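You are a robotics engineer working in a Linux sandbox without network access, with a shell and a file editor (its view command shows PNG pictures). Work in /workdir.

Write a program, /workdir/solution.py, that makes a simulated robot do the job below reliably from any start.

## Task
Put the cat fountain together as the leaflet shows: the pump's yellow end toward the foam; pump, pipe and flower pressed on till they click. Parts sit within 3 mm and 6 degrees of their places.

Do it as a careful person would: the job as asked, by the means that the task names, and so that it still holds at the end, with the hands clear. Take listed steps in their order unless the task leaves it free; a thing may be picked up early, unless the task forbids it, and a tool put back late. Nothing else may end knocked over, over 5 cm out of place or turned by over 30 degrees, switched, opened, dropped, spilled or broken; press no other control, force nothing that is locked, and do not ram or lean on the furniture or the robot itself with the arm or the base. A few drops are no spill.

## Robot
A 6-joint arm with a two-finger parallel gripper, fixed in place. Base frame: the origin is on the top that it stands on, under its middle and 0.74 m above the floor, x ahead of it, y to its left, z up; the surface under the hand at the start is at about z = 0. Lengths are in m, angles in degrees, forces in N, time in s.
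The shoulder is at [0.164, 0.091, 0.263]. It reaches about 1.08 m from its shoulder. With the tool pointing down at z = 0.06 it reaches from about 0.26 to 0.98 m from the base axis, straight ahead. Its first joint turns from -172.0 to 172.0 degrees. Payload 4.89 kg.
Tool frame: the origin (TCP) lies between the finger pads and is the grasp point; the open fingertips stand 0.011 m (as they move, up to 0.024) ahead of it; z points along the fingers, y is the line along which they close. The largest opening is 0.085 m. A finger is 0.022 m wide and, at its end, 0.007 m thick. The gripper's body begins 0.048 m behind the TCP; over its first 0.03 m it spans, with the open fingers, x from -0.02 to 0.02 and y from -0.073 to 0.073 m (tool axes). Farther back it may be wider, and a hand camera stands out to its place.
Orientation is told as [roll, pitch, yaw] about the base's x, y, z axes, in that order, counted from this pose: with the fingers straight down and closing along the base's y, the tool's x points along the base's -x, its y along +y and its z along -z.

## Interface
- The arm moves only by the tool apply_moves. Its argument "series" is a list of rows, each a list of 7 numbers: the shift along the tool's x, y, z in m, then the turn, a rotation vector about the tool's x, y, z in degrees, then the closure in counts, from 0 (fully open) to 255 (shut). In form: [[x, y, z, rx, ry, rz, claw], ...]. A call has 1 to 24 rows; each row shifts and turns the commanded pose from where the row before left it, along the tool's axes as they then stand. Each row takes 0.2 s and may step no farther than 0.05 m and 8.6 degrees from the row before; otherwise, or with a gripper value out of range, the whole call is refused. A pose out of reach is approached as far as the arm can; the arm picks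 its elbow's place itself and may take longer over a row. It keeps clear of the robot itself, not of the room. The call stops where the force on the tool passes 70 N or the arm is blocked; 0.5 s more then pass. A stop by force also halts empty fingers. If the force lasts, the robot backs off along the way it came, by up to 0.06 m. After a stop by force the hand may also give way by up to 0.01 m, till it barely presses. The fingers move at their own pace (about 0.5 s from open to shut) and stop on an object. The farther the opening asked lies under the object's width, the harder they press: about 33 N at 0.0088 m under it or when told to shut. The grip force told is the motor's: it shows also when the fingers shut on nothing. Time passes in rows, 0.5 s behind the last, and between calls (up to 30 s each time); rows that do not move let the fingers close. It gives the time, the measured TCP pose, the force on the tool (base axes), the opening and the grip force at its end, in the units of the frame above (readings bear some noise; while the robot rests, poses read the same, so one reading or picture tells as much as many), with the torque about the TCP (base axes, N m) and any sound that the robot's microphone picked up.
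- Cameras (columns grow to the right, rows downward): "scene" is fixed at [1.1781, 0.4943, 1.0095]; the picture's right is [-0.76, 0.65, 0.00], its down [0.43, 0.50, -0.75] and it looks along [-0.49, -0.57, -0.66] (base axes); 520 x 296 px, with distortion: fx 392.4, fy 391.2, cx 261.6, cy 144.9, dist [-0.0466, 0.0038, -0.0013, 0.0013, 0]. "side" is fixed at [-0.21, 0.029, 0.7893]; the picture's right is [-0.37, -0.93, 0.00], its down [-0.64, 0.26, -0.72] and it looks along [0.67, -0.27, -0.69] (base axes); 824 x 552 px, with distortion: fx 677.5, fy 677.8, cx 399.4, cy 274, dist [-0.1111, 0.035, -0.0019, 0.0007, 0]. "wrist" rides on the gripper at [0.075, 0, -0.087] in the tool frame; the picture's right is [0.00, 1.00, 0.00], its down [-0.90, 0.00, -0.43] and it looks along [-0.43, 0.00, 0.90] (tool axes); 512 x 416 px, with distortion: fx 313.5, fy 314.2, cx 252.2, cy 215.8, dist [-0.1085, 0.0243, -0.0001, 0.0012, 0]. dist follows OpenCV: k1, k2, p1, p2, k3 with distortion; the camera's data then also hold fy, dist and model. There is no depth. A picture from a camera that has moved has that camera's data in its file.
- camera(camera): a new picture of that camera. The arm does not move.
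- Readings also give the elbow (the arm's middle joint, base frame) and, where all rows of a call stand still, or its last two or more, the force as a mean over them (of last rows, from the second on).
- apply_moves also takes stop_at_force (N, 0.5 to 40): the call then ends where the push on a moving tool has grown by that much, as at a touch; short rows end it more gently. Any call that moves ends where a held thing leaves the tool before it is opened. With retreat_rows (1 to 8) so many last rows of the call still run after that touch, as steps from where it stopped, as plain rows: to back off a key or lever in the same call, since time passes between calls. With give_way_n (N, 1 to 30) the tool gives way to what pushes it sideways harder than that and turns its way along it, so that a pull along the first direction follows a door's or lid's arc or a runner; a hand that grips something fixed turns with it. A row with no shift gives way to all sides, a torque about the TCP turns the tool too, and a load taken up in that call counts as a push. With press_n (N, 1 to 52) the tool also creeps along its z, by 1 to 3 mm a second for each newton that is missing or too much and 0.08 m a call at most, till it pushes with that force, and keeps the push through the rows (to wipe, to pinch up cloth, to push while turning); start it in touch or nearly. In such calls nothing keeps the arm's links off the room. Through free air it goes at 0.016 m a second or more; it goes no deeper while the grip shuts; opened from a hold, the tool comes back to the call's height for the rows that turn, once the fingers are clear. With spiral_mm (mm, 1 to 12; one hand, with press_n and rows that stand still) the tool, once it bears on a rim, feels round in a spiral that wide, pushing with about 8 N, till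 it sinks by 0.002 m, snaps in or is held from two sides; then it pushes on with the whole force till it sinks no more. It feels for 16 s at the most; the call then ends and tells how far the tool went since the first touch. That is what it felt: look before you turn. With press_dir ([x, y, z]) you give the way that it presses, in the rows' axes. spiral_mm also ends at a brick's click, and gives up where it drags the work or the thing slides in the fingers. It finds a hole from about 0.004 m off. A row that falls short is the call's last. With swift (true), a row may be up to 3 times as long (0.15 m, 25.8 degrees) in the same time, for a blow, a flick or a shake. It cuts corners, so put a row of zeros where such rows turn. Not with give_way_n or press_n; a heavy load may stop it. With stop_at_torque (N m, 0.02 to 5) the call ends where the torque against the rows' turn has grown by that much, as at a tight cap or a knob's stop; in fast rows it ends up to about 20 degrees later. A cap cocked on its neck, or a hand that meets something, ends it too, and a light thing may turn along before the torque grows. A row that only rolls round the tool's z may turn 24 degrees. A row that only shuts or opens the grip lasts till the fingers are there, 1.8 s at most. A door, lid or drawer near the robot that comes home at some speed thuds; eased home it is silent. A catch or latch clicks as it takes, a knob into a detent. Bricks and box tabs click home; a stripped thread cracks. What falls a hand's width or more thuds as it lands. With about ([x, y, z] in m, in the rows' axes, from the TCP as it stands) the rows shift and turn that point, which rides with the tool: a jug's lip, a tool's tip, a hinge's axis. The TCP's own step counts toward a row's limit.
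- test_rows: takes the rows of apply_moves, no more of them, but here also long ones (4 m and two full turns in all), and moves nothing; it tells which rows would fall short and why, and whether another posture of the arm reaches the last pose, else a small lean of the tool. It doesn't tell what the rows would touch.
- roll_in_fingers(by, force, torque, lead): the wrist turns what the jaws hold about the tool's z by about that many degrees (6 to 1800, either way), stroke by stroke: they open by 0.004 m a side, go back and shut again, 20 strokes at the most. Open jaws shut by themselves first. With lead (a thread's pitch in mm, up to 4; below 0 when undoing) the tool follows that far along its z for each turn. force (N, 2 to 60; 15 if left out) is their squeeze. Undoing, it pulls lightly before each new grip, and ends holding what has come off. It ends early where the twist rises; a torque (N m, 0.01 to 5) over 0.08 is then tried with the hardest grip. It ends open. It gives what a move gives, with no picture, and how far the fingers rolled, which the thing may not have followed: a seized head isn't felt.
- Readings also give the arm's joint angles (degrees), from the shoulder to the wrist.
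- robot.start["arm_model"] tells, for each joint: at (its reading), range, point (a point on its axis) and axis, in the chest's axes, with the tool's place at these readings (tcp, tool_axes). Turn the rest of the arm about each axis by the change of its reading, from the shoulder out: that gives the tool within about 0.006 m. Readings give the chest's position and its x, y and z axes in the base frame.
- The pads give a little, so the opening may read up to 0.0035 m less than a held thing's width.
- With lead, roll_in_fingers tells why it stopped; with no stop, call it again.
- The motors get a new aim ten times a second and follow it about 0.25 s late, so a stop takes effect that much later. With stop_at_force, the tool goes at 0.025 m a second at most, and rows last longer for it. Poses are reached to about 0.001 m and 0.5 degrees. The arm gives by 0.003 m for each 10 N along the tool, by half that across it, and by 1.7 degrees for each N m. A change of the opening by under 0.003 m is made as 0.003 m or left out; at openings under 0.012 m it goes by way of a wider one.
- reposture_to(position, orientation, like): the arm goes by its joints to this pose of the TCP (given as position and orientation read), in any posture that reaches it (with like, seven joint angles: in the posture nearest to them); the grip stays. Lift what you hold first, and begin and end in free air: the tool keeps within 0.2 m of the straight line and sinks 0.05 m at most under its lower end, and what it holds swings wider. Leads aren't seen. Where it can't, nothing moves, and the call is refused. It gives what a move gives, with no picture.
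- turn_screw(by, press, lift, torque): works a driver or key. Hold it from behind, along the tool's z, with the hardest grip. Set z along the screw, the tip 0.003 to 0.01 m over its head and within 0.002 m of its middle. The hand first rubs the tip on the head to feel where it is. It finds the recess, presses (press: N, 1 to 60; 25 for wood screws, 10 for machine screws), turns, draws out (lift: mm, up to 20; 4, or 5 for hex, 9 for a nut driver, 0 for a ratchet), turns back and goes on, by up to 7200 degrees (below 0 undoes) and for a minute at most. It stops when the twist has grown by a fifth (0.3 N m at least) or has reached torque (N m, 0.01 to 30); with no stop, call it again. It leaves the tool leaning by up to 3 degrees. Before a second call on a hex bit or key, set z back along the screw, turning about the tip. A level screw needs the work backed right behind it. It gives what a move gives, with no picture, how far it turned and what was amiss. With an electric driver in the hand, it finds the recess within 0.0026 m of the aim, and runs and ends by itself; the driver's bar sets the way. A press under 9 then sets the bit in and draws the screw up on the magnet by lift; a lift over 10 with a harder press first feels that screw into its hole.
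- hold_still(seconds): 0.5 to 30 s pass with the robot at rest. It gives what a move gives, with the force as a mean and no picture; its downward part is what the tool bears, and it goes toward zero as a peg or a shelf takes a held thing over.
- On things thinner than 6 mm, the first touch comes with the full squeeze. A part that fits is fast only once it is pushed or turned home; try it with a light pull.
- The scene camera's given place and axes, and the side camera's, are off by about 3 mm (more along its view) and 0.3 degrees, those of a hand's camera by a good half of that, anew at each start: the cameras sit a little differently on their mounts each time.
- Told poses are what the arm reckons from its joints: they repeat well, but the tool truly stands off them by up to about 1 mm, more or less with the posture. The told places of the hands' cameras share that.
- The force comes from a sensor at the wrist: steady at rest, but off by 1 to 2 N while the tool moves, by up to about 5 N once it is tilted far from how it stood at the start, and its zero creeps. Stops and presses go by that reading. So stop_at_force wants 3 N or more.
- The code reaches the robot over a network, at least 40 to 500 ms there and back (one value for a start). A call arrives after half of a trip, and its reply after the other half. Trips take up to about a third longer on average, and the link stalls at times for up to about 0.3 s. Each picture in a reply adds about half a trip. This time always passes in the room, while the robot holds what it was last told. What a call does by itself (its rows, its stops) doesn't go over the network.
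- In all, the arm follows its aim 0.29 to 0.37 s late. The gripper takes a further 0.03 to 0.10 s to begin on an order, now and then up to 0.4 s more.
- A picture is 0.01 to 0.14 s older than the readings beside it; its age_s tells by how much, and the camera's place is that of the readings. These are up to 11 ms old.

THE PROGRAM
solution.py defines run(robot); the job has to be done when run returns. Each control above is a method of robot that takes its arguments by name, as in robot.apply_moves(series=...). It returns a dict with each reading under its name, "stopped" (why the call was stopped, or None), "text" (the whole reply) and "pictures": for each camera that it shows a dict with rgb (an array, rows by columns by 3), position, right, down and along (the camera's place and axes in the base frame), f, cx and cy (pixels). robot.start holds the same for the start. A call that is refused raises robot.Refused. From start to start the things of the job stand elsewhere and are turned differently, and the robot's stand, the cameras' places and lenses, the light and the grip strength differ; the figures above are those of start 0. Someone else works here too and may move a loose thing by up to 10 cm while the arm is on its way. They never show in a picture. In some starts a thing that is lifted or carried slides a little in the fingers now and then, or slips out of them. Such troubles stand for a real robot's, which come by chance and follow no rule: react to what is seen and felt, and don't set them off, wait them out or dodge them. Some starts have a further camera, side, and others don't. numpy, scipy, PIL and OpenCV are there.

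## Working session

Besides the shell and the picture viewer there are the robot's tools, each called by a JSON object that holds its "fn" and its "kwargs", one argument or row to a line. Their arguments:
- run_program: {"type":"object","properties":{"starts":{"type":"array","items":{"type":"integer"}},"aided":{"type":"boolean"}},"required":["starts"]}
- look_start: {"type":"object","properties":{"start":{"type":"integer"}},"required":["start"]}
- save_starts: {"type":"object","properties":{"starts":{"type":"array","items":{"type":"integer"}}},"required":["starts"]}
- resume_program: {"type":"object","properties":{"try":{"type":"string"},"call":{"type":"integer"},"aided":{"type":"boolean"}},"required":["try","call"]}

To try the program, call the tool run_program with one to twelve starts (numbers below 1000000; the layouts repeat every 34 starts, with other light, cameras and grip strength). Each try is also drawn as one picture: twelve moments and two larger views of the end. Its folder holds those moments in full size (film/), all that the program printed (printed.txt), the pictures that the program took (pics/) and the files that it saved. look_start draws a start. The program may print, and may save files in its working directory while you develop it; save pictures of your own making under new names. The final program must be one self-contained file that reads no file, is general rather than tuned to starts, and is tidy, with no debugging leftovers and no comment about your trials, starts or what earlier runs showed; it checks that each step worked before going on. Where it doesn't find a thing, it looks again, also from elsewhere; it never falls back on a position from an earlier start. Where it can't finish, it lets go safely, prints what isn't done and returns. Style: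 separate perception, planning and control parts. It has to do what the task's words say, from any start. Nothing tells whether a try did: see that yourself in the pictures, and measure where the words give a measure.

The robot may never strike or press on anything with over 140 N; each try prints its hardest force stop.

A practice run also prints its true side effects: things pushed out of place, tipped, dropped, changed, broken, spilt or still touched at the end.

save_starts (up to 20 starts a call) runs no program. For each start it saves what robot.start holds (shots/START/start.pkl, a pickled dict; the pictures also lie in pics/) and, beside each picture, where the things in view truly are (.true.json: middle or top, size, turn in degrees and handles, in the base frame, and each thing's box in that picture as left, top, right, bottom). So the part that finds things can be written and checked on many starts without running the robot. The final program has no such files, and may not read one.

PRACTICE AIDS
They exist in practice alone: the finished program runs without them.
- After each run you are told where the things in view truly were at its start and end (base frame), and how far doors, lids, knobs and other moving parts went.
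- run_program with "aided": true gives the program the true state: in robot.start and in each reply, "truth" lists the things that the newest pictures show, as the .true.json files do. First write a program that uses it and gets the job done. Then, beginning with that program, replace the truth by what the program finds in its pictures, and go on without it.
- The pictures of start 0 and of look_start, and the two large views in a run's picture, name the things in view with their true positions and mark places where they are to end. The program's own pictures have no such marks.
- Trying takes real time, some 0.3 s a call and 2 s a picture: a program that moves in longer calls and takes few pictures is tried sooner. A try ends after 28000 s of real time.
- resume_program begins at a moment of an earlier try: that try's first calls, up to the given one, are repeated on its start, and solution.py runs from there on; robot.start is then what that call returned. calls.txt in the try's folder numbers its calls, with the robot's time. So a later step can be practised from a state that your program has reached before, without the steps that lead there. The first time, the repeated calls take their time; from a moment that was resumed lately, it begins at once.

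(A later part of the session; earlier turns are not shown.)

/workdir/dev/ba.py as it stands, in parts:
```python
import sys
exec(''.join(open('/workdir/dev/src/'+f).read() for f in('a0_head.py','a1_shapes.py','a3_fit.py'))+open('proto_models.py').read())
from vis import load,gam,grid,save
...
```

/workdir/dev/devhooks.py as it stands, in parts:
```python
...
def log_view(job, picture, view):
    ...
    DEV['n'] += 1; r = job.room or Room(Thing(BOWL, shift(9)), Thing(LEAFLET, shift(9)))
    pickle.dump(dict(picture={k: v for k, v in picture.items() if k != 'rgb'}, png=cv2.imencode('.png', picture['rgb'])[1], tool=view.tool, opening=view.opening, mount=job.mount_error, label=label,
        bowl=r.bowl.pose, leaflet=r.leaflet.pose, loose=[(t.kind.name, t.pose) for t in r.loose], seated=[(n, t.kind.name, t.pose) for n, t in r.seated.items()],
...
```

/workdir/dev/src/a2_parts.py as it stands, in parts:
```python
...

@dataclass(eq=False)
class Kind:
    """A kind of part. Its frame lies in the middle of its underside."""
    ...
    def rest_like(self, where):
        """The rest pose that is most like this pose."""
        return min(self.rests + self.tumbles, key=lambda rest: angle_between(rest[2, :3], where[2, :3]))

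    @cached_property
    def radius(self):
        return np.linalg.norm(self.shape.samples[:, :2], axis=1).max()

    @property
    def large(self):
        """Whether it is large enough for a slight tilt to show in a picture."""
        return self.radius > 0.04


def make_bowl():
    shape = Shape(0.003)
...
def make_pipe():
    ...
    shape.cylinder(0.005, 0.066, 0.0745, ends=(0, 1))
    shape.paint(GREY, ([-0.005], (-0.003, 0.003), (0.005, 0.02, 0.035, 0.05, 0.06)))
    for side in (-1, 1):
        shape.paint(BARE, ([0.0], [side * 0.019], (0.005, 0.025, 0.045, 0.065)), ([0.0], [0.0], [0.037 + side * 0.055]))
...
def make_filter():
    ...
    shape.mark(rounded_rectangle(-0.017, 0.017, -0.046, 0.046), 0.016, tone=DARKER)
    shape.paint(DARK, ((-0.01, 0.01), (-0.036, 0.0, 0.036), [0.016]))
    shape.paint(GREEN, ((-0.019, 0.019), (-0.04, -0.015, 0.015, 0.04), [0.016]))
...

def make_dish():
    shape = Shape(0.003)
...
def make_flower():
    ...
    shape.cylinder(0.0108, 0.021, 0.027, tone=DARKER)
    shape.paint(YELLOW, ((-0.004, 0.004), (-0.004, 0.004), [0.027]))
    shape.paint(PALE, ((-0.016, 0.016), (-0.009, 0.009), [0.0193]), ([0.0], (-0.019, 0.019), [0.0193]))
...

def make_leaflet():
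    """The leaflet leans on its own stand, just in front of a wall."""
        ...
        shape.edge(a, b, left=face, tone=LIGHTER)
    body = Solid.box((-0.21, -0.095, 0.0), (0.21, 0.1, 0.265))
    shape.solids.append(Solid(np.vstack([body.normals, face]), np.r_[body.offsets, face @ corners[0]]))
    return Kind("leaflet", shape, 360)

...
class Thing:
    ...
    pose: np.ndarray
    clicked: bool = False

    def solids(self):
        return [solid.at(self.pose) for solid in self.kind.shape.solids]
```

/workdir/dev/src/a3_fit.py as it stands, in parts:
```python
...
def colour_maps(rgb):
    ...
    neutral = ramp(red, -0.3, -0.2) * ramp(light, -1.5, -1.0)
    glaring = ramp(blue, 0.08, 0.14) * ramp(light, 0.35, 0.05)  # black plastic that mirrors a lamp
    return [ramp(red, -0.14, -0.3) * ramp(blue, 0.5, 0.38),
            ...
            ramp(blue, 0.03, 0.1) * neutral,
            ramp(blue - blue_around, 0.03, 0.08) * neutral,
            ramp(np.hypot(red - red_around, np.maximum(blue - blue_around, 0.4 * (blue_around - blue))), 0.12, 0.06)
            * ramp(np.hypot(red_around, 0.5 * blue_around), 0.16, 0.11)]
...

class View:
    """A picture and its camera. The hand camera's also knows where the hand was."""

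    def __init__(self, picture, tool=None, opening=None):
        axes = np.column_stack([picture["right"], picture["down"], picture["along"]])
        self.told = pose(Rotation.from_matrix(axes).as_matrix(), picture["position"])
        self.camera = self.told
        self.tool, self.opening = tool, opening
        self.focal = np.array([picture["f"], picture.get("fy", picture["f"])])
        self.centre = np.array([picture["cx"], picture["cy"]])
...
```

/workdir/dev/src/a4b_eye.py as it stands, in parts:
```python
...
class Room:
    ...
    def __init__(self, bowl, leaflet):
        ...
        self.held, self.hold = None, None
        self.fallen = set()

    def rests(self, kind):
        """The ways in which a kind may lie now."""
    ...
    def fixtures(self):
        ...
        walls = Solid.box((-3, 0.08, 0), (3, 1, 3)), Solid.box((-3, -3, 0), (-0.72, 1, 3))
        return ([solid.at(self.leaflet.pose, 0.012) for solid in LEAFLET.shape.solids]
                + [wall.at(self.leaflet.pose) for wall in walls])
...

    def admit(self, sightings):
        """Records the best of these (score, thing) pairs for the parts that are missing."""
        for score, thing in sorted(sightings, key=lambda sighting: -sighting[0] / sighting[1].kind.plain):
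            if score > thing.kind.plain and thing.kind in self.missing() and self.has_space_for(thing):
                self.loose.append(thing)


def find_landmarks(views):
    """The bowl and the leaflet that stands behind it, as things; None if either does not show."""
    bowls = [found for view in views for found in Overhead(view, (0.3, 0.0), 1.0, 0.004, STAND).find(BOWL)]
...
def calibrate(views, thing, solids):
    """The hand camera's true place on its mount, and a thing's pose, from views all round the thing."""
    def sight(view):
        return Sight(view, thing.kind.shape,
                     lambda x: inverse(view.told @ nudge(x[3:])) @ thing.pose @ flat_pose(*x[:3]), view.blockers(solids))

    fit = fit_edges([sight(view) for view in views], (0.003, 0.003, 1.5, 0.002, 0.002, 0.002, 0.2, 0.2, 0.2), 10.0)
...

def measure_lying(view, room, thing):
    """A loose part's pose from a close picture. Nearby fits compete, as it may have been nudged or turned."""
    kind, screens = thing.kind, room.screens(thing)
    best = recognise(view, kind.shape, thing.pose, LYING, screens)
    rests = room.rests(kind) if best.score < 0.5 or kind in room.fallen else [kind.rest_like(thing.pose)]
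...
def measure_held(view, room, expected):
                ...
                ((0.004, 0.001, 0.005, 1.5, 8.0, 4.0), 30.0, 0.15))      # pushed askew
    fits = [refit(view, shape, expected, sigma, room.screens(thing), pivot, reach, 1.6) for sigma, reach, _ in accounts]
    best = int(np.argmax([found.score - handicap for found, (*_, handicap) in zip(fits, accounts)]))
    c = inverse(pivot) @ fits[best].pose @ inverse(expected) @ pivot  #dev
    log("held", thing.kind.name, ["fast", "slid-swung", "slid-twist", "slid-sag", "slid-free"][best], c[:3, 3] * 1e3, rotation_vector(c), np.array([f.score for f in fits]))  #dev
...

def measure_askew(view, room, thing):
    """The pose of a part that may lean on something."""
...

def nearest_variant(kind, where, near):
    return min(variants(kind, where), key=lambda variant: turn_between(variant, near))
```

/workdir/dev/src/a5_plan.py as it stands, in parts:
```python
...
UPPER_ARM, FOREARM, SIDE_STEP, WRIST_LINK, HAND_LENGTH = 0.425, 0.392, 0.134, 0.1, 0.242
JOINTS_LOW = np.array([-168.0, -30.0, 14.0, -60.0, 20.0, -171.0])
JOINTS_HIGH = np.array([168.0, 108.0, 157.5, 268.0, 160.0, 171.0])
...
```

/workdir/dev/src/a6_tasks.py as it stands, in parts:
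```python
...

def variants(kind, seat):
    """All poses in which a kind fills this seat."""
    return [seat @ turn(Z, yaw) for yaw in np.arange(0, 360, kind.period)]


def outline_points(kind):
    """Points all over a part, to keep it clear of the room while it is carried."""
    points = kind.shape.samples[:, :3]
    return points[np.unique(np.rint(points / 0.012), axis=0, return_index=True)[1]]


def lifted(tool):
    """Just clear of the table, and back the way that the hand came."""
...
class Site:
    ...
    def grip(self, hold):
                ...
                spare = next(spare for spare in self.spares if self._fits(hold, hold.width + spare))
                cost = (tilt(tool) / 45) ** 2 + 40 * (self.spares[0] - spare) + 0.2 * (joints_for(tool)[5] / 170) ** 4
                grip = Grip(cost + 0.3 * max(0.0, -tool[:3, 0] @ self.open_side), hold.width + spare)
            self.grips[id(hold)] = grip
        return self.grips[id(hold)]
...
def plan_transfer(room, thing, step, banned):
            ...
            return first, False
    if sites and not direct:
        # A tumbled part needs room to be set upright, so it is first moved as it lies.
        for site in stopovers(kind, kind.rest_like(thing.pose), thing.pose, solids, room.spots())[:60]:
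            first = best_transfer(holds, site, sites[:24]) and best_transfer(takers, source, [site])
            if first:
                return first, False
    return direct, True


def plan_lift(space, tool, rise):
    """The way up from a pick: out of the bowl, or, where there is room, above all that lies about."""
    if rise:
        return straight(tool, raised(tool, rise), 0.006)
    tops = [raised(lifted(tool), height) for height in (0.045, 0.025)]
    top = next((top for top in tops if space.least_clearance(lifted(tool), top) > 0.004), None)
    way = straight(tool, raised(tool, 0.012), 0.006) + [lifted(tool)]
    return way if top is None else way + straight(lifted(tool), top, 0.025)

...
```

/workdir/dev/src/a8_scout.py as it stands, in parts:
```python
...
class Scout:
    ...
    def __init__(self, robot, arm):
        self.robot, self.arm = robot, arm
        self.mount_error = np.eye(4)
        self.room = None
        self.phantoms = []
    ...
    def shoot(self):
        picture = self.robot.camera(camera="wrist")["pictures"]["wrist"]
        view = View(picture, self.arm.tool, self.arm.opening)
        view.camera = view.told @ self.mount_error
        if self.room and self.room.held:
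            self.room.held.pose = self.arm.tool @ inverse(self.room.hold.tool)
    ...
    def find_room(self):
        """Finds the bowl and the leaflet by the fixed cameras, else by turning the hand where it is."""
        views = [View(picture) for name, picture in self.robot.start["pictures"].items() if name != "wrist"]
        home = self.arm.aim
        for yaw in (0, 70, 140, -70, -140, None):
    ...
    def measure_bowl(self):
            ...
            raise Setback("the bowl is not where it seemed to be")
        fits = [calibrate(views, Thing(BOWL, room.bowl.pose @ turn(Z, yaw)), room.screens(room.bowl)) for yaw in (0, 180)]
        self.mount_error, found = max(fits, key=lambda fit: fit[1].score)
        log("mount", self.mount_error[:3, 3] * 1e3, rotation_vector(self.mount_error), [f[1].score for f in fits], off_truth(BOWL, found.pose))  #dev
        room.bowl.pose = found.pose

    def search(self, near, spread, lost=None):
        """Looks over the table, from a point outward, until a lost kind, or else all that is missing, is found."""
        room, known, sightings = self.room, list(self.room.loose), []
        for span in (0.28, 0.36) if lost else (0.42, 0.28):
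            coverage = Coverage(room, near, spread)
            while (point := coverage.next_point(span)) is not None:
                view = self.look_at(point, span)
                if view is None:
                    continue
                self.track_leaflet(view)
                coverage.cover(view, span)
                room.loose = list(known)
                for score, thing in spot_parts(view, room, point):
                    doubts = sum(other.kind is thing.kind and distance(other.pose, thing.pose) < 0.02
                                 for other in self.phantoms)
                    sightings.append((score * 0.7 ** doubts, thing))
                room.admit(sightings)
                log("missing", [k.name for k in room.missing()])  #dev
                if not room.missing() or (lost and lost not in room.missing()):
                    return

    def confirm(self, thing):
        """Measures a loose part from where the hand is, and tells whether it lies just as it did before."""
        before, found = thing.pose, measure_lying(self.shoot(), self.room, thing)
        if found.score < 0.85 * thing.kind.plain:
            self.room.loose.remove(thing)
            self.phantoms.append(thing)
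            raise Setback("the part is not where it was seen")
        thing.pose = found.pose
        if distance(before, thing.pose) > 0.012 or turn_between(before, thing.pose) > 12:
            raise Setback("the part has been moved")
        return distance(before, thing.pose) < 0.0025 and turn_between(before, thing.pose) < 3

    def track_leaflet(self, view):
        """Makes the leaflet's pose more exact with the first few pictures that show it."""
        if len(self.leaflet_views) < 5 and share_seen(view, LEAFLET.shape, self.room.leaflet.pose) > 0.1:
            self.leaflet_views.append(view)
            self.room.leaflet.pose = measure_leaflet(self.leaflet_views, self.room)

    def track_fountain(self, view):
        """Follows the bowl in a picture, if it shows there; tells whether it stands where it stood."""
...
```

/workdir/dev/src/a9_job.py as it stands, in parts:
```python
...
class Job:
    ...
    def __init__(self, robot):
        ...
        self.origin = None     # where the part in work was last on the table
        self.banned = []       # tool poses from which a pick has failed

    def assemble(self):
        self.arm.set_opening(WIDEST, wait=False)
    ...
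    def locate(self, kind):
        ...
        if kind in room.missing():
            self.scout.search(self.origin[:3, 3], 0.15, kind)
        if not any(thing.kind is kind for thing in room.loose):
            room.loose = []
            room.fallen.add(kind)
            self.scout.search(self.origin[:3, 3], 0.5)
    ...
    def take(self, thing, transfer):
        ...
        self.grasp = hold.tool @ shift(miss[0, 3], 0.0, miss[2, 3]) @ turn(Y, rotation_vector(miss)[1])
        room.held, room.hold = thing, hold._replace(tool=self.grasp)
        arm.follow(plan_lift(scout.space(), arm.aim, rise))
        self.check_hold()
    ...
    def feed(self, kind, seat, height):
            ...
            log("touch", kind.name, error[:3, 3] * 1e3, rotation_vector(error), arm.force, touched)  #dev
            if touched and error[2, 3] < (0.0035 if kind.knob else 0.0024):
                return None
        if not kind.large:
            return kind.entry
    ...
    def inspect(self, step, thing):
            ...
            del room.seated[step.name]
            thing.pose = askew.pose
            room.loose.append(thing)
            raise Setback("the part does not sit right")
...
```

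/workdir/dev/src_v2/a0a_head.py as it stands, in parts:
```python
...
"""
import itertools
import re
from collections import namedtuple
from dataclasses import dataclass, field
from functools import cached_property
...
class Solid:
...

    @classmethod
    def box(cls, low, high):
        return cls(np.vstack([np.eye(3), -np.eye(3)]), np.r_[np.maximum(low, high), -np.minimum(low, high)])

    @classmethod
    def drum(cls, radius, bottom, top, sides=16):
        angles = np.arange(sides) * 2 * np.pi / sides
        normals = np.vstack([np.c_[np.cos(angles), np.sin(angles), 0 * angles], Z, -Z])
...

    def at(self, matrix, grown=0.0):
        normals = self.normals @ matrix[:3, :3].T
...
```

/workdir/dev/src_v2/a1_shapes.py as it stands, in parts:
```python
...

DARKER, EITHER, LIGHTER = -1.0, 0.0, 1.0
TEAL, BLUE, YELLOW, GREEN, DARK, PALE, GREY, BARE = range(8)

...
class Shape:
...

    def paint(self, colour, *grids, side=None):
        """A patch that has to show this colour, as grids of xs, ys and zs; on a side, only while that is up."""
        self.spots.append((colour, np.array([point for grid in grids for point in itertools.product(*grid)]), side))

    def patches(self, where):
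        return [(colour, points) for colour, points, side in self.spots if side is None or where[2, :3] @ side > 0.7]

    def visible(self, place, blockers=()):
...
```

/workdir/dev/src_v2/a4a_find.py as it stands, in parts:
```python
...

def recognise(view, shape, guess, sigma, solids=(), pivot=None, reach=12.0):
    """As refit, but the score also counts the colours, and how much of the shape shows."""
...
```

```bash
cd /workdir/dev; cp -r src src_v3; cat sub.py lib.py build.py mkexp.py; cat > e.py <<'E'
from sub import *
sub('a0a_head','''    def at(self, matrix, grown=0.0):''','''    @classmethod
    def hull(cls, corners, faces):
        """The body round some corners, with these face normals and bevels that keep gaps near its edges true."""
        normals = unit(np.array([normal for normal in itertools.product((-1, 0, 1), repeat=3) if any(normal)] + faces))
        return cls(normals, (np.array(corners) @ normals.T).max(axis=0))

    def at(self, matrix, grown=0.0):''')
sub('a2_parts','''    body = Solid.box((-0.21, -0.095, 0.0), (0.21, 0.1, 0.265))
    shape.solids.append(Solid(np.vstack([body.normals, face]), np.r_[body.offsets, face @ corners[0]]))
''','''    shape.solids.append(Solid.hull(corners + [(x, 0.1, z) for x, _, z in corners], [face]))
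''')
# rigid camera
sub('a3_fit','''class View:
    """A picture and its camera. The hand camera's also knows where the hand was."""

    def __init__(self, picture, tool=None, opening=None):
        axes = np.column_stack([picture["right"], picture["down"], picture["along"]])
        self.told = pose(Rotation.from_matrix(axes).as_matrix(), picture["position"])
        self.camera = self.told
        self.tool, self.opening = tool, opening
''','''def told_camera(picture):
    axes = np.column_stack([picture["right"], picture["down"], picture["along"]])
    return pose(Rotation.from_matrix(axes).as_matrix(), picture["position"])


class View:
    """A picture and its camera's pose. The hand camera's also knows where the hand was."""

    def __init__(self, picture, camera, tool=None, opening=None):
        self.camera, self.tool, self.opening = camera, tool, opening
''')
sub('a4b_eye','''    """The hand camera's true place on its mount, and a thing's pose, from views all round the thing."""
    def sight(view):
        return Sight(view, thing.kind.shape,
                     lambda x: inverse(view.told @ nudge(x[3:])) @ thing.pose @ flat_pose(*x[:3]), view.blockers(solids))
''','''    """How the hand camera's place is to be corrected, and a thing's pose, from views all round the thing."""
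    def sight(view):
        return Sight(view, thing.kind.shape,
                     lambda x: inverse(view.camera @ nudge(x[3:])) @ thing.pose @ flat_pose(*x[:3]),
                     view.blockers(solids))
''')
sub('a8_scout','''        self.mount_error = np.eye(4)
''','''        self.mount = inverse(arm.tool) @ told_camera(robot.start["pictures"]["wrist"])
''')
sub('a8_scout','''        view = View(picture, self.arm.tool, self.arm.opening)
        view.camera = view.told @ self.mount_error
''','''        view = View(picture, self.arm.tool @ self.mount, self.arm.tool, self.arm.opening)
''')
sub('a8_scout','''        views = [View(picture) for name, picture in self.robot.start["pictures"].items() if name != "wrist"]
''','''        pictures = self.robot.start["pictures"]
        views = [View(picture, told_camera(picture)) for name, picture in pictures.items() if name != "wrist"]
''')
sub('a8_scout','''        fits = [calibrate(views, Thing(BOWL, room.bowl.pose @ turn(Z, yaw)), room.screens(room.bowl)) for yaw in (0, 180)]
        self.mount_error, found = max(fits, key=lambda fit: fit[1].score)
        log("mount", self.mount_error[:3, 3] * 1e3, rotation_vector(self.mount_error), [f[1].score for f in fits], off_truth(BOWL, found.pose))  #dev
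        room.bowl.pose = found.pose
''','''        screens = room.screens(room.bowl)
        fits = [calibrate(views, Thing(BOWL, room.bowl.pose @ turn(Z, yaw)), screens) for yaw in (0, 180)]
        correction, found = max(fits, key=lambda fit: fit[1].score)
        log("mount", correction[:3, 3] * 1e3, rotation_vector(correction), [f[1].score for f in fits], off_truth(BOWL, found.pose))  #dev
        self.mount, room.bowl.pose = self.mount @ correction, found.pose
''')
E
python3 e.py; sed -i 's/mount=job.mount_error,/camera=view.camera,/' devhooks.py
python3 - <<'E'
s=open('/workdir/dev/vw.py').read()
s=s.replace("v=View(dict(d['picture'],rgb=cv2.imdecode(d['png'],1)),d['tool'],d['opening']); v.camera=v.told@d['mount']","v=View(dict(d['picture'],rgb=cv2.imdecode(d['png'],1)),d['camera'] if 'camera' in d else told_camera(d['picture'])@d['mount'],d['tool'],d['opening'])")
open('/workdir/dev/vw.py','w').write(s)
E
python3 t_dbg.py 2>&1 | head -40
```

```text
def sub(path, old, new):
    path='/workdir/dev/src/'+path+'.py'
    s=open(path).read(); assert s.count(old)==1, (path, s.count(old), old); open(path,'w').write(s.replace(old,new))
def between(path, start, end, new):
    path='/workdir/dev/src/'+path+'.py'
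    s=open(path).read(); a=s.index(start); b=s.index(end,a) if end else len(s); open(path,'w').write(s[:a]+new+s[b:])
import glob,os
def source(skip=()):
    return ''.join(open(f).read() for f in sorted(glob.glob('/workdir/dev/src/a*.py')) if os.path.basename(f)[:2] not in skip)
import sys,re,lib
src=lib.source()
if 'final' in sys.argv:
    src=''.join(l for l in src.splitlines(True) if not l.rstrip().endswith('#dev'))
else:
    src+=open('/workdir/dev/devhooks.py').read()
    for a in sys.argv[1:]: src+=open(a).read()
compile(src,'solution.py','exec')
open('/workdir/solution.py','w').write(src); print(len(src.splitlines()),'lines')
"""mkexp.py run:view body.py -> solution.py that restores the job's state and runs experiment(job)"""
import sys,glob,pickle,base64,subprocess
run,n=sys.argv[1].split(':')
d=pickle.load(open(glob.glob(f'/workdir/runs/{run.replace("_","_start")}/v{int(n):03d}.pkl')[0],'rb'))
for k in ('png','picture','truth'): d.pop(k)
open('exp_tail.py','w').write(f'''
import base64
STATE=pickle.loads(base64.b64decode({base64.b64encode(pickle.dumps(d))!r}))
def _run(robot):
    K={{k.name:k for k in (BOWL,PUMP,FOAM,PIPE,HOLDER,FILTER,DISH,FLOWER,LEAFLET)}}; d=STATE
    job=Job(robot); r=job.room=job.scout.room=Room(Thing(BOWL,d['bowl']),Thing(LEAFLET,d['leaflet']))
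    r.loose=[Thing(K[k],p) for k,p in d['loose']]; r.seated={{n:Thing(K[k],p,True) for n,k,p in d['seated']}}
    r.held=d['held'] and Thing(K[d['held'][0]],d['held'][1]); r.hold=d['hold'] and Hold(*d['hold'])
    job.scout.mount_error=d['mount']; job.origin=r.bowl.pose
    if r.held: job.grasp=r.hold.tool; job.arm.set_opening(0.62*r.hold.width if r.held.kind.soft else 0.0,False)
    else: job.arm.set_opening(job.arm.opening,False)
    experiment(job)
'''+open(sys.argv[2]).read())
subprocess.run(['python3','build.py','exp_tail.py'])
45 62 unreach n
35 62 unreach n
25 62 (array([-33.,  86.,   9.,  98., 115.,  84.]), 'fing 14 thick 37 far 50 middle 36') fing 37 thick 54 far 78 middle 64
15 62 (array([-36.,  84.,  11.,  98., 105.,  82.]), 'fing 14 thick 37 far 32 middle 17') fing 35 thick 52 far 57 middle 43
5 62 (array([-39.,  84.,  10.,  95.,  95.,  79.]), 'fing 14 thick 38 far 10 middle -5') fing 26 thick 39 far 32 middle 16
5 62 (array([-41.,  87.,   4.,  90.,  85.,  77.]), 'fing 10 thick 25 far -15 middle -31') n
15 62 unreach n
25 62 unreach n
35 62 unreach n
45 62 unreach n
40 -118 unreach n
30 -118 unreach n
20 -118 unreach n
10 -118 unreach n
0 -118 (array([ -40.,   85.,    8.,   93.,   90., -102.]), 'fing 14 thick 5 far -2 middle -18') fing 21 thick 5 far 19 middle 2
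10 -118 (array([-37.,  84.,  11.,  97., 100., -99.]), 'fing 14 thick 15 far 22 middle 6') fing 31 thick 18 far 45 middle 30
20 -118 (array([-35.,  85.,  11.,  98., 110., -97.]), 'fing 14 thick 26 far 41 middle 27') fing 38 thick 32 far 68 middle 54
30 -118 (array([-32.,  88.,   7.,  97., 120., -95.]), 'fing 14 thick 37 far 57 middle 43') n
40 -118 unreach n
45 152 (array([-43.,  68.,  69., 181.,  80., -11.]), 'fing -18 thick -14 far -4 middle -21') fing -21 thick 12 far 23 middle 7
35 152 (array([-42.,  66.,  65., 165.,  82., -12.]), 'fing -10 thick -15 far 7 middle -10') fing -16 thick 11 far 34 middle 17
25 152 (array([-42.,  66.,  57., 148.,  84., -12.]), 'fing -0 thick -8 far 11 middle -5') fing -11 thick 8 far 37 middle 21
15 152 (array([-41.,  69.,  46., 130.,  87., -12.]), 'fing 11 thick 1 far 10 middle -6') fing 2 thick 1 far 34 middle 18
5 152 (array([-40.,  76.,  28., 109.,  89., -12.]), 'fing 14 thick 10 far 3 middle -13') fing 20 thick 19 far 24 middle 8
5 152 unreach n
15 152 unreach n
25 152 unreach n
35 152 unreach n
45 152 unreach n
40 -28 unreach n
30 -28 unreach n
20 -28 unreach n
10 -28 unreach n
0 -28 (array([-40.,  85.,   8.,  93.,  90., 168.]), 'fing 14 thick 33 far -3 middle -19') fing 30 thick 33 far 18 middle 1
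10 -28 (array([-41.,  72.,  38., 120.,  88., 168.]), 'fing 14 thick 7 far 7 middle -9') fing 11 thick 10 far 30 middle 14
20 -28 (array([-41.,  68.,  52., 139.,  86., 168.]), 'fing 5 thick -2 far 11 middle -5') fing -7 thick 4 far 36 middle 20
30 -28 (array([-42.,  66.,  61., 157.,  83., 168.]), 'fing -5 thick -15 far 10 middle -6') fing -14 thick 10 far 36 middle 20
40 -28 (array([-43.,  67.,  67., 173.,  81., 169.]), 'fing -14 thick -14 far 2 middle -15') fing -19 thick 12 far 30 middle 13
[{'name': 'riser pipe', 'centre': [0.242, -0.067, 0.038], 'size': [0.024, 0.024, 0.075], 'yaw': -168.0, 'tilt': 0, 'foot_top_z': [0.0, 0.075]}]
0.32 [ 0.34 -0.13  0.01] 59.2,-69.4,-6
```

```bash
cd /workdir/dev; cat > e.py <<'E'
from sub import *
sub('a5_plan','-30.0, 14.0, -60.0','-30.0, 10.0, -60.0')
sub('a6_tasks','''                cost = (tilt(tool) / 45) ** 2 + 40 * (self.spares[0] - spare) + 0.2 * (joints_for(tool)[5] / 170) ** 4
                grip = Grip(cost + 0.3 * max(0.0, -tool[:3, 0] @ self.open_side), hold.width + spare)
''','''                _, _, elbow, _, _, roll = joints_for(tool)
                strain = max(0.0, 1 - elbow / 20) + 0.2 * (roll / 170) ** 4
                cost = (tilt(tool) / 45) ** 2 + 40 * (self.spares[0] - spare) + strain
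                grip = Grip(cost + 0.3 * max(0.0, -tool[:3, 0] @ self.open_side), hold.width + spare)
''')
sub('a4b_eye','''        self.fallen = set()
''','''        self.fallen = set()
        self.berth = 0.012  # the extra distance that is kept from the leaflet
''')
sub('a4b_eye','solid.at(self.leaflet.pose, 0.012)','solid.at(self.leaflet.pose, self.berth)')
sub('a9_job','''                self.banned = []
                self.room.loose.remove(thing)
''','''                self.banned, self.room.berth = [], max(0.002, self.room.berth - 0.005)
                self.room.loose.remove(thing)
''')
# steel
sub('a1_shapes','TEAL, BLUE, YELLOW, GREEN, DARK, PALE, GREY, BARE = range(8)','TEAL, BLUE, YELLOW, GREEN, DARK, PALE, GREY, DIM, BARE = range(9)')
sub('a3_fit','''            ramp(blue - blue_around, 0.03, 0.08) * neutral,
''','''            grey,
            np.maximum(grey, ramp(light - surroundings(light), -0.2, -0.5)),
''')
sub('a3_fit','''    glaring = ''','''    grey = ramp(blue - blue_around, 0.03, 0.08) * neutral
    glaring = ''')
sub('a1_shapes','''    def paint(self, colour, *grids, side=None):
        """A patch that has to show this colour, as grids of xs, ys and zs; on a side, only while that is up."""
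        self.spots.append((colour, np.array([point for grid in grids for point in itertools.product(*grid)]), side))

    def patches(self, where):
        return [(colour, points) for colour, points, side in self.spots if side is None or where[2, :3] @ side > 0.7]
''','''    def paint(self, colour, *grids, up=SIDES):
        """A patch that has to show this colour while one of these sides is up, as grids of xs, ys and zs."""
        self.spots.append((colour, np.array([point for grid in grids for point in itertools.product(*grid)]), up))

    def patches(self, where):
        top = SIDES[np.argmax(SIDES @ where[2, :3])]
        return [(colour, points) for colour, points, sides in self.spots if np.max(np.dot(sides, top)) > 0.5]
''')
sub('a1_shapes','''DARKER, EITHER''','''SIDES = np.array([X, -X, Y, -Y, Z, -Z])
DARKER, EITHER''')
import re
p='/workdir/dev/src/a2_parts.py'; s=open(p).read()
s=re.sub(r'side=(Z|sign \* [XY])\)',r'up=[\1])',s); open(p,'w').write(s)
sub('a2_parts','''    shape.paint(GREY, ([-0.005], (-0.003, 0.003), (0.005, 0.02, 0.035, 0.05, 0.06)))
''','''    for colour, up in ((GREY, SIDES[:4]), (DIM, SIDES[4:])):  # upright steel mirrors the table
        shape.paint(colour, ([-0.005], (-0.003, 0.003), (0.005, 0.02, 0.035, 0.05, 0.06)), up=up)
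''')
E
python3 e.py; grep -n "up=" src/a2_parts.py; sed -i 's/GREY BARE/GREY DIM BARE/' t_cols.py; python3 t_dbg.py 2>&1 | tail -22; python3 t_admit.py 020 019 015 010_55
```

```text
73:    shape.paint(DARK, ((-0.018, -0.006, 0.008), (-0.012, 0.012), [0.032]), up=[Z])
74:    shape.paint(YELLOW, ([0.0195], (-0.011, 0.0, 0.011), [0.032]), up=[Z])
76:        shape.paint(DARK, ((-0.018, -0.006, 0.008), [sign * 0.018], (0.006, 0.026)), up=[sign * Y])
77:        shape.paint(YELLOW, ([0.0195], [sign * 0.018], (0.007, 0.016, 0.025)), up=[sign * Y])
78:        shape.paint(colour, ([sign * 0.024], (-0.011, 0.011), (0.007, 0.025)), up=[sign * X])
109:        shape.paint(colour, ([-0.005], (-0.003, 0.003), (0.005, 0.02, 0.035, 0.05, 0.06)), up=up)
20 -28 unreach n
10 -28 unreach n
0 -28 (array([-40.,  85.,   8.,  93.,  90., 168.]), 'fing 14 thick 33 far -3 middle -19') fing 30 thick 33 far 18 middle 1
10 -28 (array([-41.,  72.,  38., 120.,  88., 168.]), 'fing 14 thick 7 far 7 middle -9') fing 11 thick 10 far 30 middle 14
20 -28 (array([-41.,  68.,  52., 139.,  86., 168.]), 'fing 5 thick -2 far 11 middle -5') fing -7 thick 4 far 36 middle 20
30 -28 (array([-42.,  66.,  61., 157.,  83., 168.]), 'fing -5 thick -15 far 10 middle -6') fing -14 thick 10 far 36 middle 20
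40 -28 (array([-43.,  67.,  67., 173.,  81., 169.]), 'fing -14 thick -14 far 2 middle -15') fing -19 thick 12 far 30 middle 13
[{'name': 'riser pipe', 'centre': [0.242, -0.067, 0.038], 'size': [0.024, 0.024, 0.075], 'yaw': -168.0, 'tilt': 0, 'foot_top_z': [0.0, 0.075]}]
0.32 [ 0.34 -0.13  0.01] 59.2,-69.4,-6
0.27 [ 0.36 -0.29  0.01] 85.4,-237.0,5
0.24 [ 0.22 -0.32  0.01] 18.2,-247.9,172
0.23 [ 0.36 -0.32  0.01] 113.9,-212.7,-99
0.54 [ 0.24 -0.06  0.  ] 0.2,2.2,3
0.24 [ 0.29 -0.21  0.  ] 47.5,-147.4,3
Found(pose=array([[ 1.  , -0.  , -0.  ,  0.24],
       [ 0.  ,  1.  , -0.  , -0.06],
       [ 0.  ,  0.  ,  1.  , -0.  ],
       [ 0.  ,  0.  ,  0.  ,  1.  ]]), score=np.float64(0.5410773718977538))
Found(pose=array([[ 1.  , -0.  , -0.  ,  0.24],
       [ 0.  ,  1.  , -0.  , -0.06],
       [ 0.  ,  0.  ,  1.  , -0.  ],
       [ 0.  ,  0.  ,  0.  ,  1.  ]]), score=np.float64(0.6453142201198749)) 0.8746680021286011
020_60 9  pump .78 .22 .06| foam .88 .00 .08| pipe .55 .00 .47| hold .69 .49 .14| filt .80 .46 .08| dish .65 .04 .17| flow .77 .00 .04| []
020_59 16  pump .67 .16 .13| foam .78 .00 .41| pipe .44 .29 .19| hold .60 .29 .21| filt .80 .24 .06| dish .67 .34 .22| flow .73 .00 .04| []
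020_58 4  pump .60 .00 .00| foam .71 .00 .14| pipe .34 .29 .26| hold .62 .00 .07| filt .81 .00 .06| dish .71 .00 .16| flow .59 .00 .00| []
020_57 4  pump .58 .26 .14| foam .81 .00 .13| pipe .41 .29 .19| hold .66 .00 .00| filt .82 .00 .06| dish .67 .21 .00| flow .42 .00 .00| []
020_56 2  pump .49 .36 .00| foam .82 .00 .00| pipe .49 .27 .01| hold .66 .33 .00| filt .75 .00 .00| dish .47 .00 .00| flow .68 .00 .00| []
020_54 4  pump .59 .21 .00| foam .74 .00 .24| pipe .40 .30 .10| hold .68 .00 .05| filt .78 .00 .03| dish .61 .00 .16| flow .67 .00 .00| []
020_53 3  pump .68 .00 .13| foam .72 .00 .33| pipe .47 .33 .06| hold .65 .27 .10| filt .77 .00 .00| dish .41 .00 .00| flow .69 .00 .00| []
020_52 3  pump .63 .25 .00| foam .56 .00 .05| pipe .40 .30 .06| hold .63 .31 .07| filt .74 .00 .05| dish .55 .00 .17| flow .64 .00 .00| []
020_50 3  pump .71 .00 .00| foam .67 .00 .05| pipe .48 .28 .18| hold .53 .23 .10| filt .83 .00 .08| dish .64 .00 .19| flow .81 .00 .00| []
020_49 3  pump .71 .34 .00| foam .76 .00 .27| pipe .45 .39 .10| hold .68 .15 .14| filt .82 .00 .00| dish .67 .00 .00| flow .70 .00 .00| []
020_42 5  pump .39 .23 .09| foam .73 .00 .05| pipe .47 .30 .04| hold .68 .00 .04| filt .76 .19 .05| dish .61 .04 .00| flow .65 .00 .00| []
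019_47 6  pump .68 .41 .15| foam .84 .08 .23| pipe .46 .35 .09| hold .69 .00 .19| filt .75 .00 .00| dish .65 .38 .07| flow .70 .00 .00| []
015_48 12  pump .72 .00 .00| foam .81 .15 .20| pipe .23 .17 .06| hold .72 .33 .10| filt .76 .21 .07| dish .56 .17 .27| flow .49 .00 .00| []
015_46 2  pump .65 .00 .10| foam .80 .00 .21| pipe .41 .29 .00| hold .69 .12 .08| filt .79 .00 .00| dish .56 .00 .00| flow .80 .00 .00| []
015_45 3  pump .68 .37 .00| foam .70 .36 .00| pipe .57 .39 .00| hold .77 .15 .12| filt .82 .00 .09| dish .46 .00 .19| flow .80 .00 .00| []
015_44 3  pump .70 .00 .00| foam .79 .26 .00| pipe .51 .37 .16| hold .74 .20 .11| filt .77 .35 .05| dish .60 .00 .22| flow .73 .00 .00| []
015_35 6  pump .74 .25 .07| foam .79 .00 .22| pipe .44 .33 .30| hold .67 .47 .17| filt .84 .26 .00| dish .70 .00 .13| flow .80 .00 .00| []
015_34 2  pump .75 .00 .00| foam .82 .28 .00| pipe .00 .00 .00| hold .71 .10 .00| filt .81 .00 .00| dish .55 .00 .00| flow .77 .00 .00| []
010_55 6  pump .64 .32 .00| foam .80 .26 .23| pipe .55 .42 .40| hold .72 .00 .14| filt .80 .00 .06| dish .47 .14 .14| flow .76 .00 .05| []
```

```bash
cd /workdir/dev; cat > e.py <<'E'
from sub import *
# --- rests, symmetric holds
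sub('a1_shapes','''@dataclass(eq=False)
class Kind:''','''def all_round(holds, period):
    """These holds and their twins on a part that is the same after a turn about z."""
    return [hold._replace(tool=turn(Z, yaw) @ hold.tool) for hold in holds for yaw in np.arange(0, 360, period)]


@dataclass(eq=False)
class Kind:''')
sub('a1_shapes','''        return min(self.rests + self.tumbles, key=lambda rest: angle_between(rest[2, :3], where[2, :3]))
''','''        rests = [twin for rest in self.rests + self.tumbles for twin in variants(self, rest)]
        return min(rests, key=lambda rest: round(angle_between(rest[2, :3], where[2, :3])))
''')
sub('a6_tasks','''def variants(kind, seat):
    """All poses in which a kind fills this seat."""
    return [seat @ turn(Z, yaw) for yaw in np.arange(0, 360, kind.period)]


def outline_points(kind):
    """Points all over a part, to keep it clear of the room while it is carried."""
    points = kind.shape.samples[:, :3]
    return points[np.unique(np.rint(points / 0.012), axis=0, return_index=True)[1]]


''','')
sub('a4b_eye','''def nearest_variant(kind, where, near):
    return min(variants(kind, where), key=lambda variant: turn_between(variant, near))


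''','')
sub('a2_parts','''def make_bowl():''','''def variants(kind, where):
    """All poses in which a kind fills the same space as in this one."""
    return [where @ turn(Z, yaw) for yaw in np.arange(0, 360, kind.period)]


def nearest_variant(kind, where, near):
    return min(variants(kind, where), key=lambda variant: turn_between(variant, near))


def outline_points(kind):
    """Points all over a part, to keep it clear of the room."""
    points = kind.shape.samples[:, :3]
    return points[np.unique(np.rint(points / 0.012), axis=0, return_index=True)[1]]


def make_bowl():''')
between('a2_parts','''    shape.paint(DARK, ((-0.01, 0.01), (-0.036, 0.0, 0.036), [0.016]))''','def make_dish','''    shape.paint(DARK, ((-0.01, 0.01), (-0.036, 0.0, 0.036), [0.016]), up=[Z])
    shape.paint(GREEN, ((-0.019, 0.019), (-0.04, -0.015, 0.015, 0.04), [0.016]), up=[Z])
    shape.paint(GREEN, ((-0.014, 0.0, 0.014), (-0.042, -0.015, 0.015, 0.042), [0.0]), up=[-Z])
    for sign in (-1, 1):
        shape.paint(GREEN, ([sign * 0.021], (-0.042, -0.015, 0.015, 0.042), (0.005, 0.011)), up=[sign * X])
        shape.paint(GREEN, ((-0.014, 0.0, 0.014), [sign * 0.05], (0.005, 0.011)), up=[sign * Y])
    holds = [hold for y in (-0.03, 0.0, 0.03) for hold in pinches(0, y, 0.0065, 0.042, (90, 270), 8 * abs(y))]
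    flipped, on_end, on_side = (shift(z=height) @ turn(axis, angle) @ shift(z=-0.008)
                                for axis, angle, height in ((X, 180, 0.008), (X, 90, 0.05), (Y, 90, 0.021)))
    for y in (-0.033, 0.033):
        holds += pinches(0, y, 0.0035, 0.042, (90, 270), 2.0, flipped, SLANTS)
        holds += all_round(pinches(0, y, 0.012, 0.016, (90, 270), 2.0, on_side, SLANTS), 180)
    return Kind("filter", shape, 180, holds, tumbles=[flipped, on_end, on_side], entry=0.018)


''')
between('a2_parts','''    shape.paint(YELLOW, ((-0.004, 0.004), (-0.004, 0.004), [0.027]))''','def make_leaflet','''    shape.paint(YELLOW, ((-0.004, 0.004), (-0.004, 0.004), [0.027]), up=[Z])
    shape.paint(PALE, ((-0.016, 0.016), (-0.009, 0.009), [0.0193]), ([0.0], (-0.019, 0.019), [0.0193]), up=[Z])
    shape.paint(PALE, ((-0.016, 0.016), (-0.009, 0.009), [0.01]), ([0.0], (-0.019, 0.019), [0.01]), up=[-Z])
    shape.paint(PALE, ((-0.016, 0.0, 0.016), (-0.016, 0.0, 0.016), [0.0147]), up=SIDES[:4])
    flipped, on_edge = shift(z=0.027) @ turn(X, 180), shift(z=0.025) @ turn(Y, 90) @ shift(z=-0.0147)
    leaning = shift(z=0.0059) @ turn(Y, 36)
    holds = (pinches(0, 0, 0.007, 0.054, range(0, 360, 30))
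             + pinches(0, 0, 0.003, 0.054, range(0, 360, 60), 2.0, flipped, SLANTS))
    return Kind("flower", shape, 60, holds, tumbles=[flipped, on_edge, leaning], entry=0.009, knob=0.027, plain=0.3)


''')
sub('a2_parts','''    clicked: bool = False
''','''    clicked: bool = False
    perched: bool = False  # it lies on or against another thing
''')
# --- planner
between('a6_tasks','''    if sites and not direct:''','''def plan_lift''','''    if sites and not direct:
        return plan_righting(kind, holds, source, seats + sites[:24], solids, room.spots()), False
    return direct, True


def plan_righting(kind, holds, source, goals, solids, spots):
    """A first move for a tumbled part: to more room, or half way over, so that the next one can set it upright."""
    for rest in [kind.rest_like(source.where)] + kind.tumbles:
        for site in stopovers(kind, rest, source.where, solids, spots)[:60]:
            twins = [Site(kind, where, solids, spares=site.spares) for where in variants(kind, site.where)]
            first = best_transfer(holds, site, goals) and best_transfer(holds, source, twins)
            if first:
                return first
    return None


''')
# --- perception
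sub('a4b_eye','''    def admit(self, sightings):
        """Records the best of these (score, thing) pairs for the parts that are missing."""
        for score, thing in sorted(sightings, key=lambda sighting: -sighting[0] / sighting[1].kind.plain):
            if score > thing.kind.plain and thing.kind in self.missing() and self.has_space_for(thing):
                self.loose.append(thing)
''','''    def admit(self, sightings):
        """Records the best of these (score, thing) pairs for the parts that are missing; tells if all were clear."""
        clear = True
        for score, thing in sorted(sightings, key=lambda sighting: -sighting[0] / sighting[1].kind.plain):
            if score > thing.kind.plain and thing.kind in self.missing() and self.has_space_for(thing):
                self.loose.append(thing)
                clear = clear and score > thing.kind.plain + 0.13
        return clear
''')
sub('a4b_eye','''def measure_lying(view, room, thing):
    """A loose part's pose from a close picture. Nearby fits compete, as it may have been nudged or turned."""
    kind, screens = thing.kind, room.screens(thing)
''','''def spot_perched(view, room, kind, perch):
    """Sightings of a fallen part on or against another thing, as (score, thing) pairs."""
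    overhead = Overhead(view, perch.pose[:2, 3], perch.kind.radius + 0.07, 0.002, STAND)
    twins = [thing for thing in room.fountain() + room.loose if thing.kind is kind]
    sightings = []
    for rest, height in itertools.product(room.rests(kind), (0.006, 0.055, 0.07) if perch is room.bowl else [0.008]):
        for guess in overhead.candidates(kind.anywhere, raised(rest, height), 2 + len(twins)):
            found = measure_perched(view, room, Thing(kind, guess), 0.016)
            if all(distance(found.pose, twin.pose) > 0.014 for twin in twins):
                sightings.append((found.score, Thing(kind, found.pose, perched=True)))
    log("perched", perch.kind.name, [(round(float(s), 2), off_truth(kind, t.pose), round(t.pose[2, 3] * 1e3), round(angle_between(t.pose[:3, 2], Z))) for s, t in sorted(sightings, key=lambda p: -p[0])[:4]])  #dev
    return sightings


def measure_perched(view, room, thing, doubt):
    """As measure_askew, but the score also counts the colours, and how much of the part shows."""
    screens = STAND + (room.bowl.solids() if thing.pose[2, 3] < 0.05 else [])
    where, score = measure_askew(view, thing, screens, doubt)
    return Found(where, score * plainness(view, thing.kind.anywhere.shape, where, screens))


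def measure_lying(view, room, thing):
    """A loose part's pose from a close picture. Nearby fits compete, as it may have been nudged or turned."""
    if thing.perched:
        log("lying perched", measure_perched(view, room, thing, 0.006).score, off_truth(thing.kind, measure_perched(view, room, thing, 0.006).pose))  #dev
        return measure_perched(view, room, thing, 0.006)
    kind, screens = thing.kind, room.screens(thing)
''')
between('a4b_eye','def measure_askew',None,'''def measure_askew(view, thing, screens, doubt=0.006):
    """The pose of a part that may lean on something, with its edges up to about this far higher or lower."""
    middle = shift(*thing.kind.shape.samples[:, :3].mean(axis=0))
    lean = min(20.0, np.degrees(doubt / thing.kind.radius))
    level_axes = np.eye(3)[np.argsort(np.abs(thing.pose[2, :3]))[:2]]
    guesses = [thing.pose] + [thing.pose @ middle @ turn(axis, angle) @ inverse(middle)
                              for axis in level_axes for angle in (lean, -lean)]
    sigma = (0.003, 0.003, doubt / 3, lean / 3, lean / 3, 4.0)
    return max((refit(view, thing.kind.shape, guess, sigma, screens, pose(position=(guess @ middle)[:3, 3]), 16.0, 1.3)
                for guess in guesses), key=lambda found: found.score)


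''')
sub('a9_job','measure_askew(view, room, thing)','measure_askew(view, thing, room.screens(thing))')
sub('a4a_find','''def recognise(view''','''def plainness(view, shape, where, solids=()):
    """How far the colours, and the share of the outline that shows, bear out a fit."""
    return min(1.0, share_seen(view, shape, where, solids) / 0.6) * colours_seen(view, shape, where, solids)


def recognise(view''')
sub('a4a_find','''    share = min(1.0, share_seen(view, shape, where, solids) / 0.6)
    return Found(where, score * share * colours_seen(view, shape, where, solids))
''','''    return Found(where, score * plainness(view, shape, where, solids))
''')
sub('a1_shapes','''    @property
    def large(self):''','''    @cached_property
    def anywhere(self):
        """The kind as it looks off the table: a shiny one loses the colours that it has there."""
        shape = copy.copy(self.shape)
        shape.spots = [] if shape.turned else shape.spots
        return replace(self, shape=shape)

    @property
    def large(self):''')
sub('a0a_head','import itertools\n','import copy\nimport itertools\n')
sub('a0a_head','import dataclass, field','import dataclass, field, replace')
# wide swing
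sub('a4b_eye','''    fits = [refit(view, shape, expected, sigma, room.screens(thing), pivot, reach, 1.6) for sigma, reach, _ in accounts]
    best = int(np.argmax([found.score - handicap for found, (*_, handicap) in zip(fits, accounts)]))
''','''    screens = room.screens(thing)
    fits = [refit(view, shape, expected, sigma, screens, pivot, reach, 1.6) for sigma, reach, _ in accounts]
    best = int(np.argmax([found.score - handicap for found, (*_, handicap) in zip(fits, accounts)]))
    if fits[best].score < 0.35:
        guesses = [pivot @ turn(Y, angle) @ inverse(pivot) @ expected for angle in range(-90, 91, 10)]
        swung = max((refit(view, shape, guess, (0.002, 0.0007, 0.002, 0.4, 4.0, 1.0), screens, pivot, 24.0, 1.6)
                     for guess in guesses), key=lambda found: found.score * share_seen(view, shape, found.pose, screens))
        log("far swing", swung.score, fits[best].score, (inverse(pivot) @ swung.pose @ inverse(expected) @ pivot)[:3, 3] * 1e3, rotation_vector(inverse(pivot) @ swung.pose @ inverse(expected) @ pivot))  #dev
        if swung.score > max(0.35, fits[best].score + 0.15):
            return swung, True
''')
# --- scout
between('a8_scout','''    def search(self''','''    def confirm(self''','''    def search(self, near, spread, lost=None):
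        """Looks over the table, from a point outward, until a lost kind, or else all that is missing, is found."""
        room, known, sightings = self.room, list(self.room.loose), []

        def is_over():
            return lost not in room.missing() if lost else not room.missing()

        for span in (0.28,) if lost else (0.42, 0.28):
            coverage = Coverage(room, near, spread)
            while (point := coverage.next_point(span)) is not None:
                view = self.look_at(point, span)
                if view is None:
                    continue
                self.track_leaflet(view)
                coverage.cover(view, span)
                room.loose = list(known)
                sightings += self.weighed(spot_parts(view, room, point))
                clear = room.admit(sightings)
                log("missing", [k.name for k in room.missing()], clear)  #dev
                if clear and is_over():
                    return
            if is_over():
                return

    def search_perches(self, kind, near):
        """Looks for a fallen part in the bowl, and on and against the other parts."""
        room, best = self.room, (0.0, None)
        for perch in sorted([room.bowl] + room.loose, key=lambda thing: distance(thing.pose, near)):
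            view = self.look_at(moved(perch.pose, (0, 0, 0.03)), 0.28, perch)
            if view:
                best = max([best] + self.weighed(spot_perched(view, room, kind, perch)), key=lambda pair: pair[0])
            if best[0] > 0.6:
                break
        if best[0] > 0.35:
            room.loose.append(best[1])

    def weighed(self, sightings):
        """A sighting counts for less where an earlier one has come to nothing."""
        def doubts(thing):
            return sum(other.kind is thing.kind and distance(other.pose, thing.pose) < 0.02 for other in self.phantoms)

        return [(score * 0.7 ** doubts(thing), thing) for score, thing in sightings]

''')
sub('a9_job','''            self.scout.search(self.origin[:3, 3], 0.15, kind)
''','''            self.scout.search(self.origin[:3, 3], 0.15, kind)
        if kind in room.missing() and kind in room.fallen:
            self.scout.search_perches(kind, self.origin)
''')
sub('a9_job','''        room.held, room.hold = thing, hold._replace(tool=self.grasp)
''','''        room.held, room.hold, thing.perched = thing, hold._replace(tool=self.grasp), False
''')
sub('a9_job','''            thing.pose = askew.pose
''','''            thing.pose, thing.perched = askew.pose, True
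''')
sub('a9_job','''            if touched and error[2, 3] < (0.0035 if kind.knob else 0.0024):
                return None
''','''            if not touched:
                raise Setback("the part has not met its seat")
            if error[2, 3] < (0.0035 if kind.knob else 0.0024):
                return None
''')
E
python3 e.py; python3 build.py; cat > t_dbg.py <<'E'
import sys; A=sys.argv; sys.argv=['x']
exec(open('/workdir/dev/vw.py').read().split("if __name__")[0])
import time
v,r,d=loadv('020_58',28); g=r.hold.tool; ims=[]
for n in (28,29,30,44):
    v,r,d=loadv('020_58',n); t=time.time()
    f,slid=measure_held(v,r,v.tool@inverse(g)); print(n,f.score,slid,time.time()-t); r.held.pose=f.pose
    if slid: g=inverse(f.pose)@v.tool
    ims.append(overlay(v,r,[r.held],3,(190,160,320,380)))
save('a',grid(ims,4))
for n in (65,66,111):
    v,r,d=loadv('020_58',n); r.fallen.add(FILTER); c=v.camera; t=time.time()
    spot_parts(v,r,c[:3,3]+c[:3,2]*(0.03-c[2,3])/c[2,2]); print(time.time()-t)
E
python3 t_dbg.py
```

```text
2061 lines
[0] held pipe fast [-0.09  0.04  0.01] [-0.   -0.01 -0.04] [0.06 0.06 0.06 0.06 0.1 ]
28 0.05716177095212848 False 0.09556341171264648
[0] held pipe fast [0.   0.15 0.09] [-0.02  0.01 -0.02] [0.07 0.07 0.11 0.11 0.15]
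29 0.07428728349521224 False 0.11619234085083008
[0] held pipe fast [-0.29  0.5   0.  ] [-0.02 -0.07 -0.05] [0.16 0.16 0.16 0.15 0.17]
30 0.15536402345560146 False 0.12114906311035156
[0] held pipe fast [-0.2   0.09 -0.02] [-0.    0.01  0.01] [0.12 0.12 0.12 0.13 0.15]
44 0.12233061746399856 False 0.11817216873168945
[0] spot []
0.36185169219970703
[0] spot []
0.4667985439300537
[0] spot []
0.4763622283935547Traceback (most recent call last):
  File "/workdir/dev/e.py", line 3, in <module>
    sub('a1_shapes','''@dataclass(eq=False)
    ~~~^^^^^^^^^^^^^^^^^^^^^^^^^^^^^^^^^^^^
    class Kind:''','''def all_round(holds, period):
    ^^^^^^^^^^^^^^^^^^^^^^^^^^^^^^^^^^^^^^^^^^^^^^^
    ...<4 lines>...
    @dataclass(eq=False)
    ^^^^^^^^^^^^^^^^^^^^
    class Kind:''')
    ^^^^^^^^^^^^^^^
  File "/workdir/dev/sub.py", line 3, in sub
    s=open(path).read(); assert s.count(old)==1, (path, s.count(old), old); open(path,'w').write(s.replace(old,new))
                                ^^^^^^^^^^^^^^^
AssertionError: ('/workdir/dev/src/a1_shapes.py', 0, '@dataclass(eq=False)\nclass Kind:')
```

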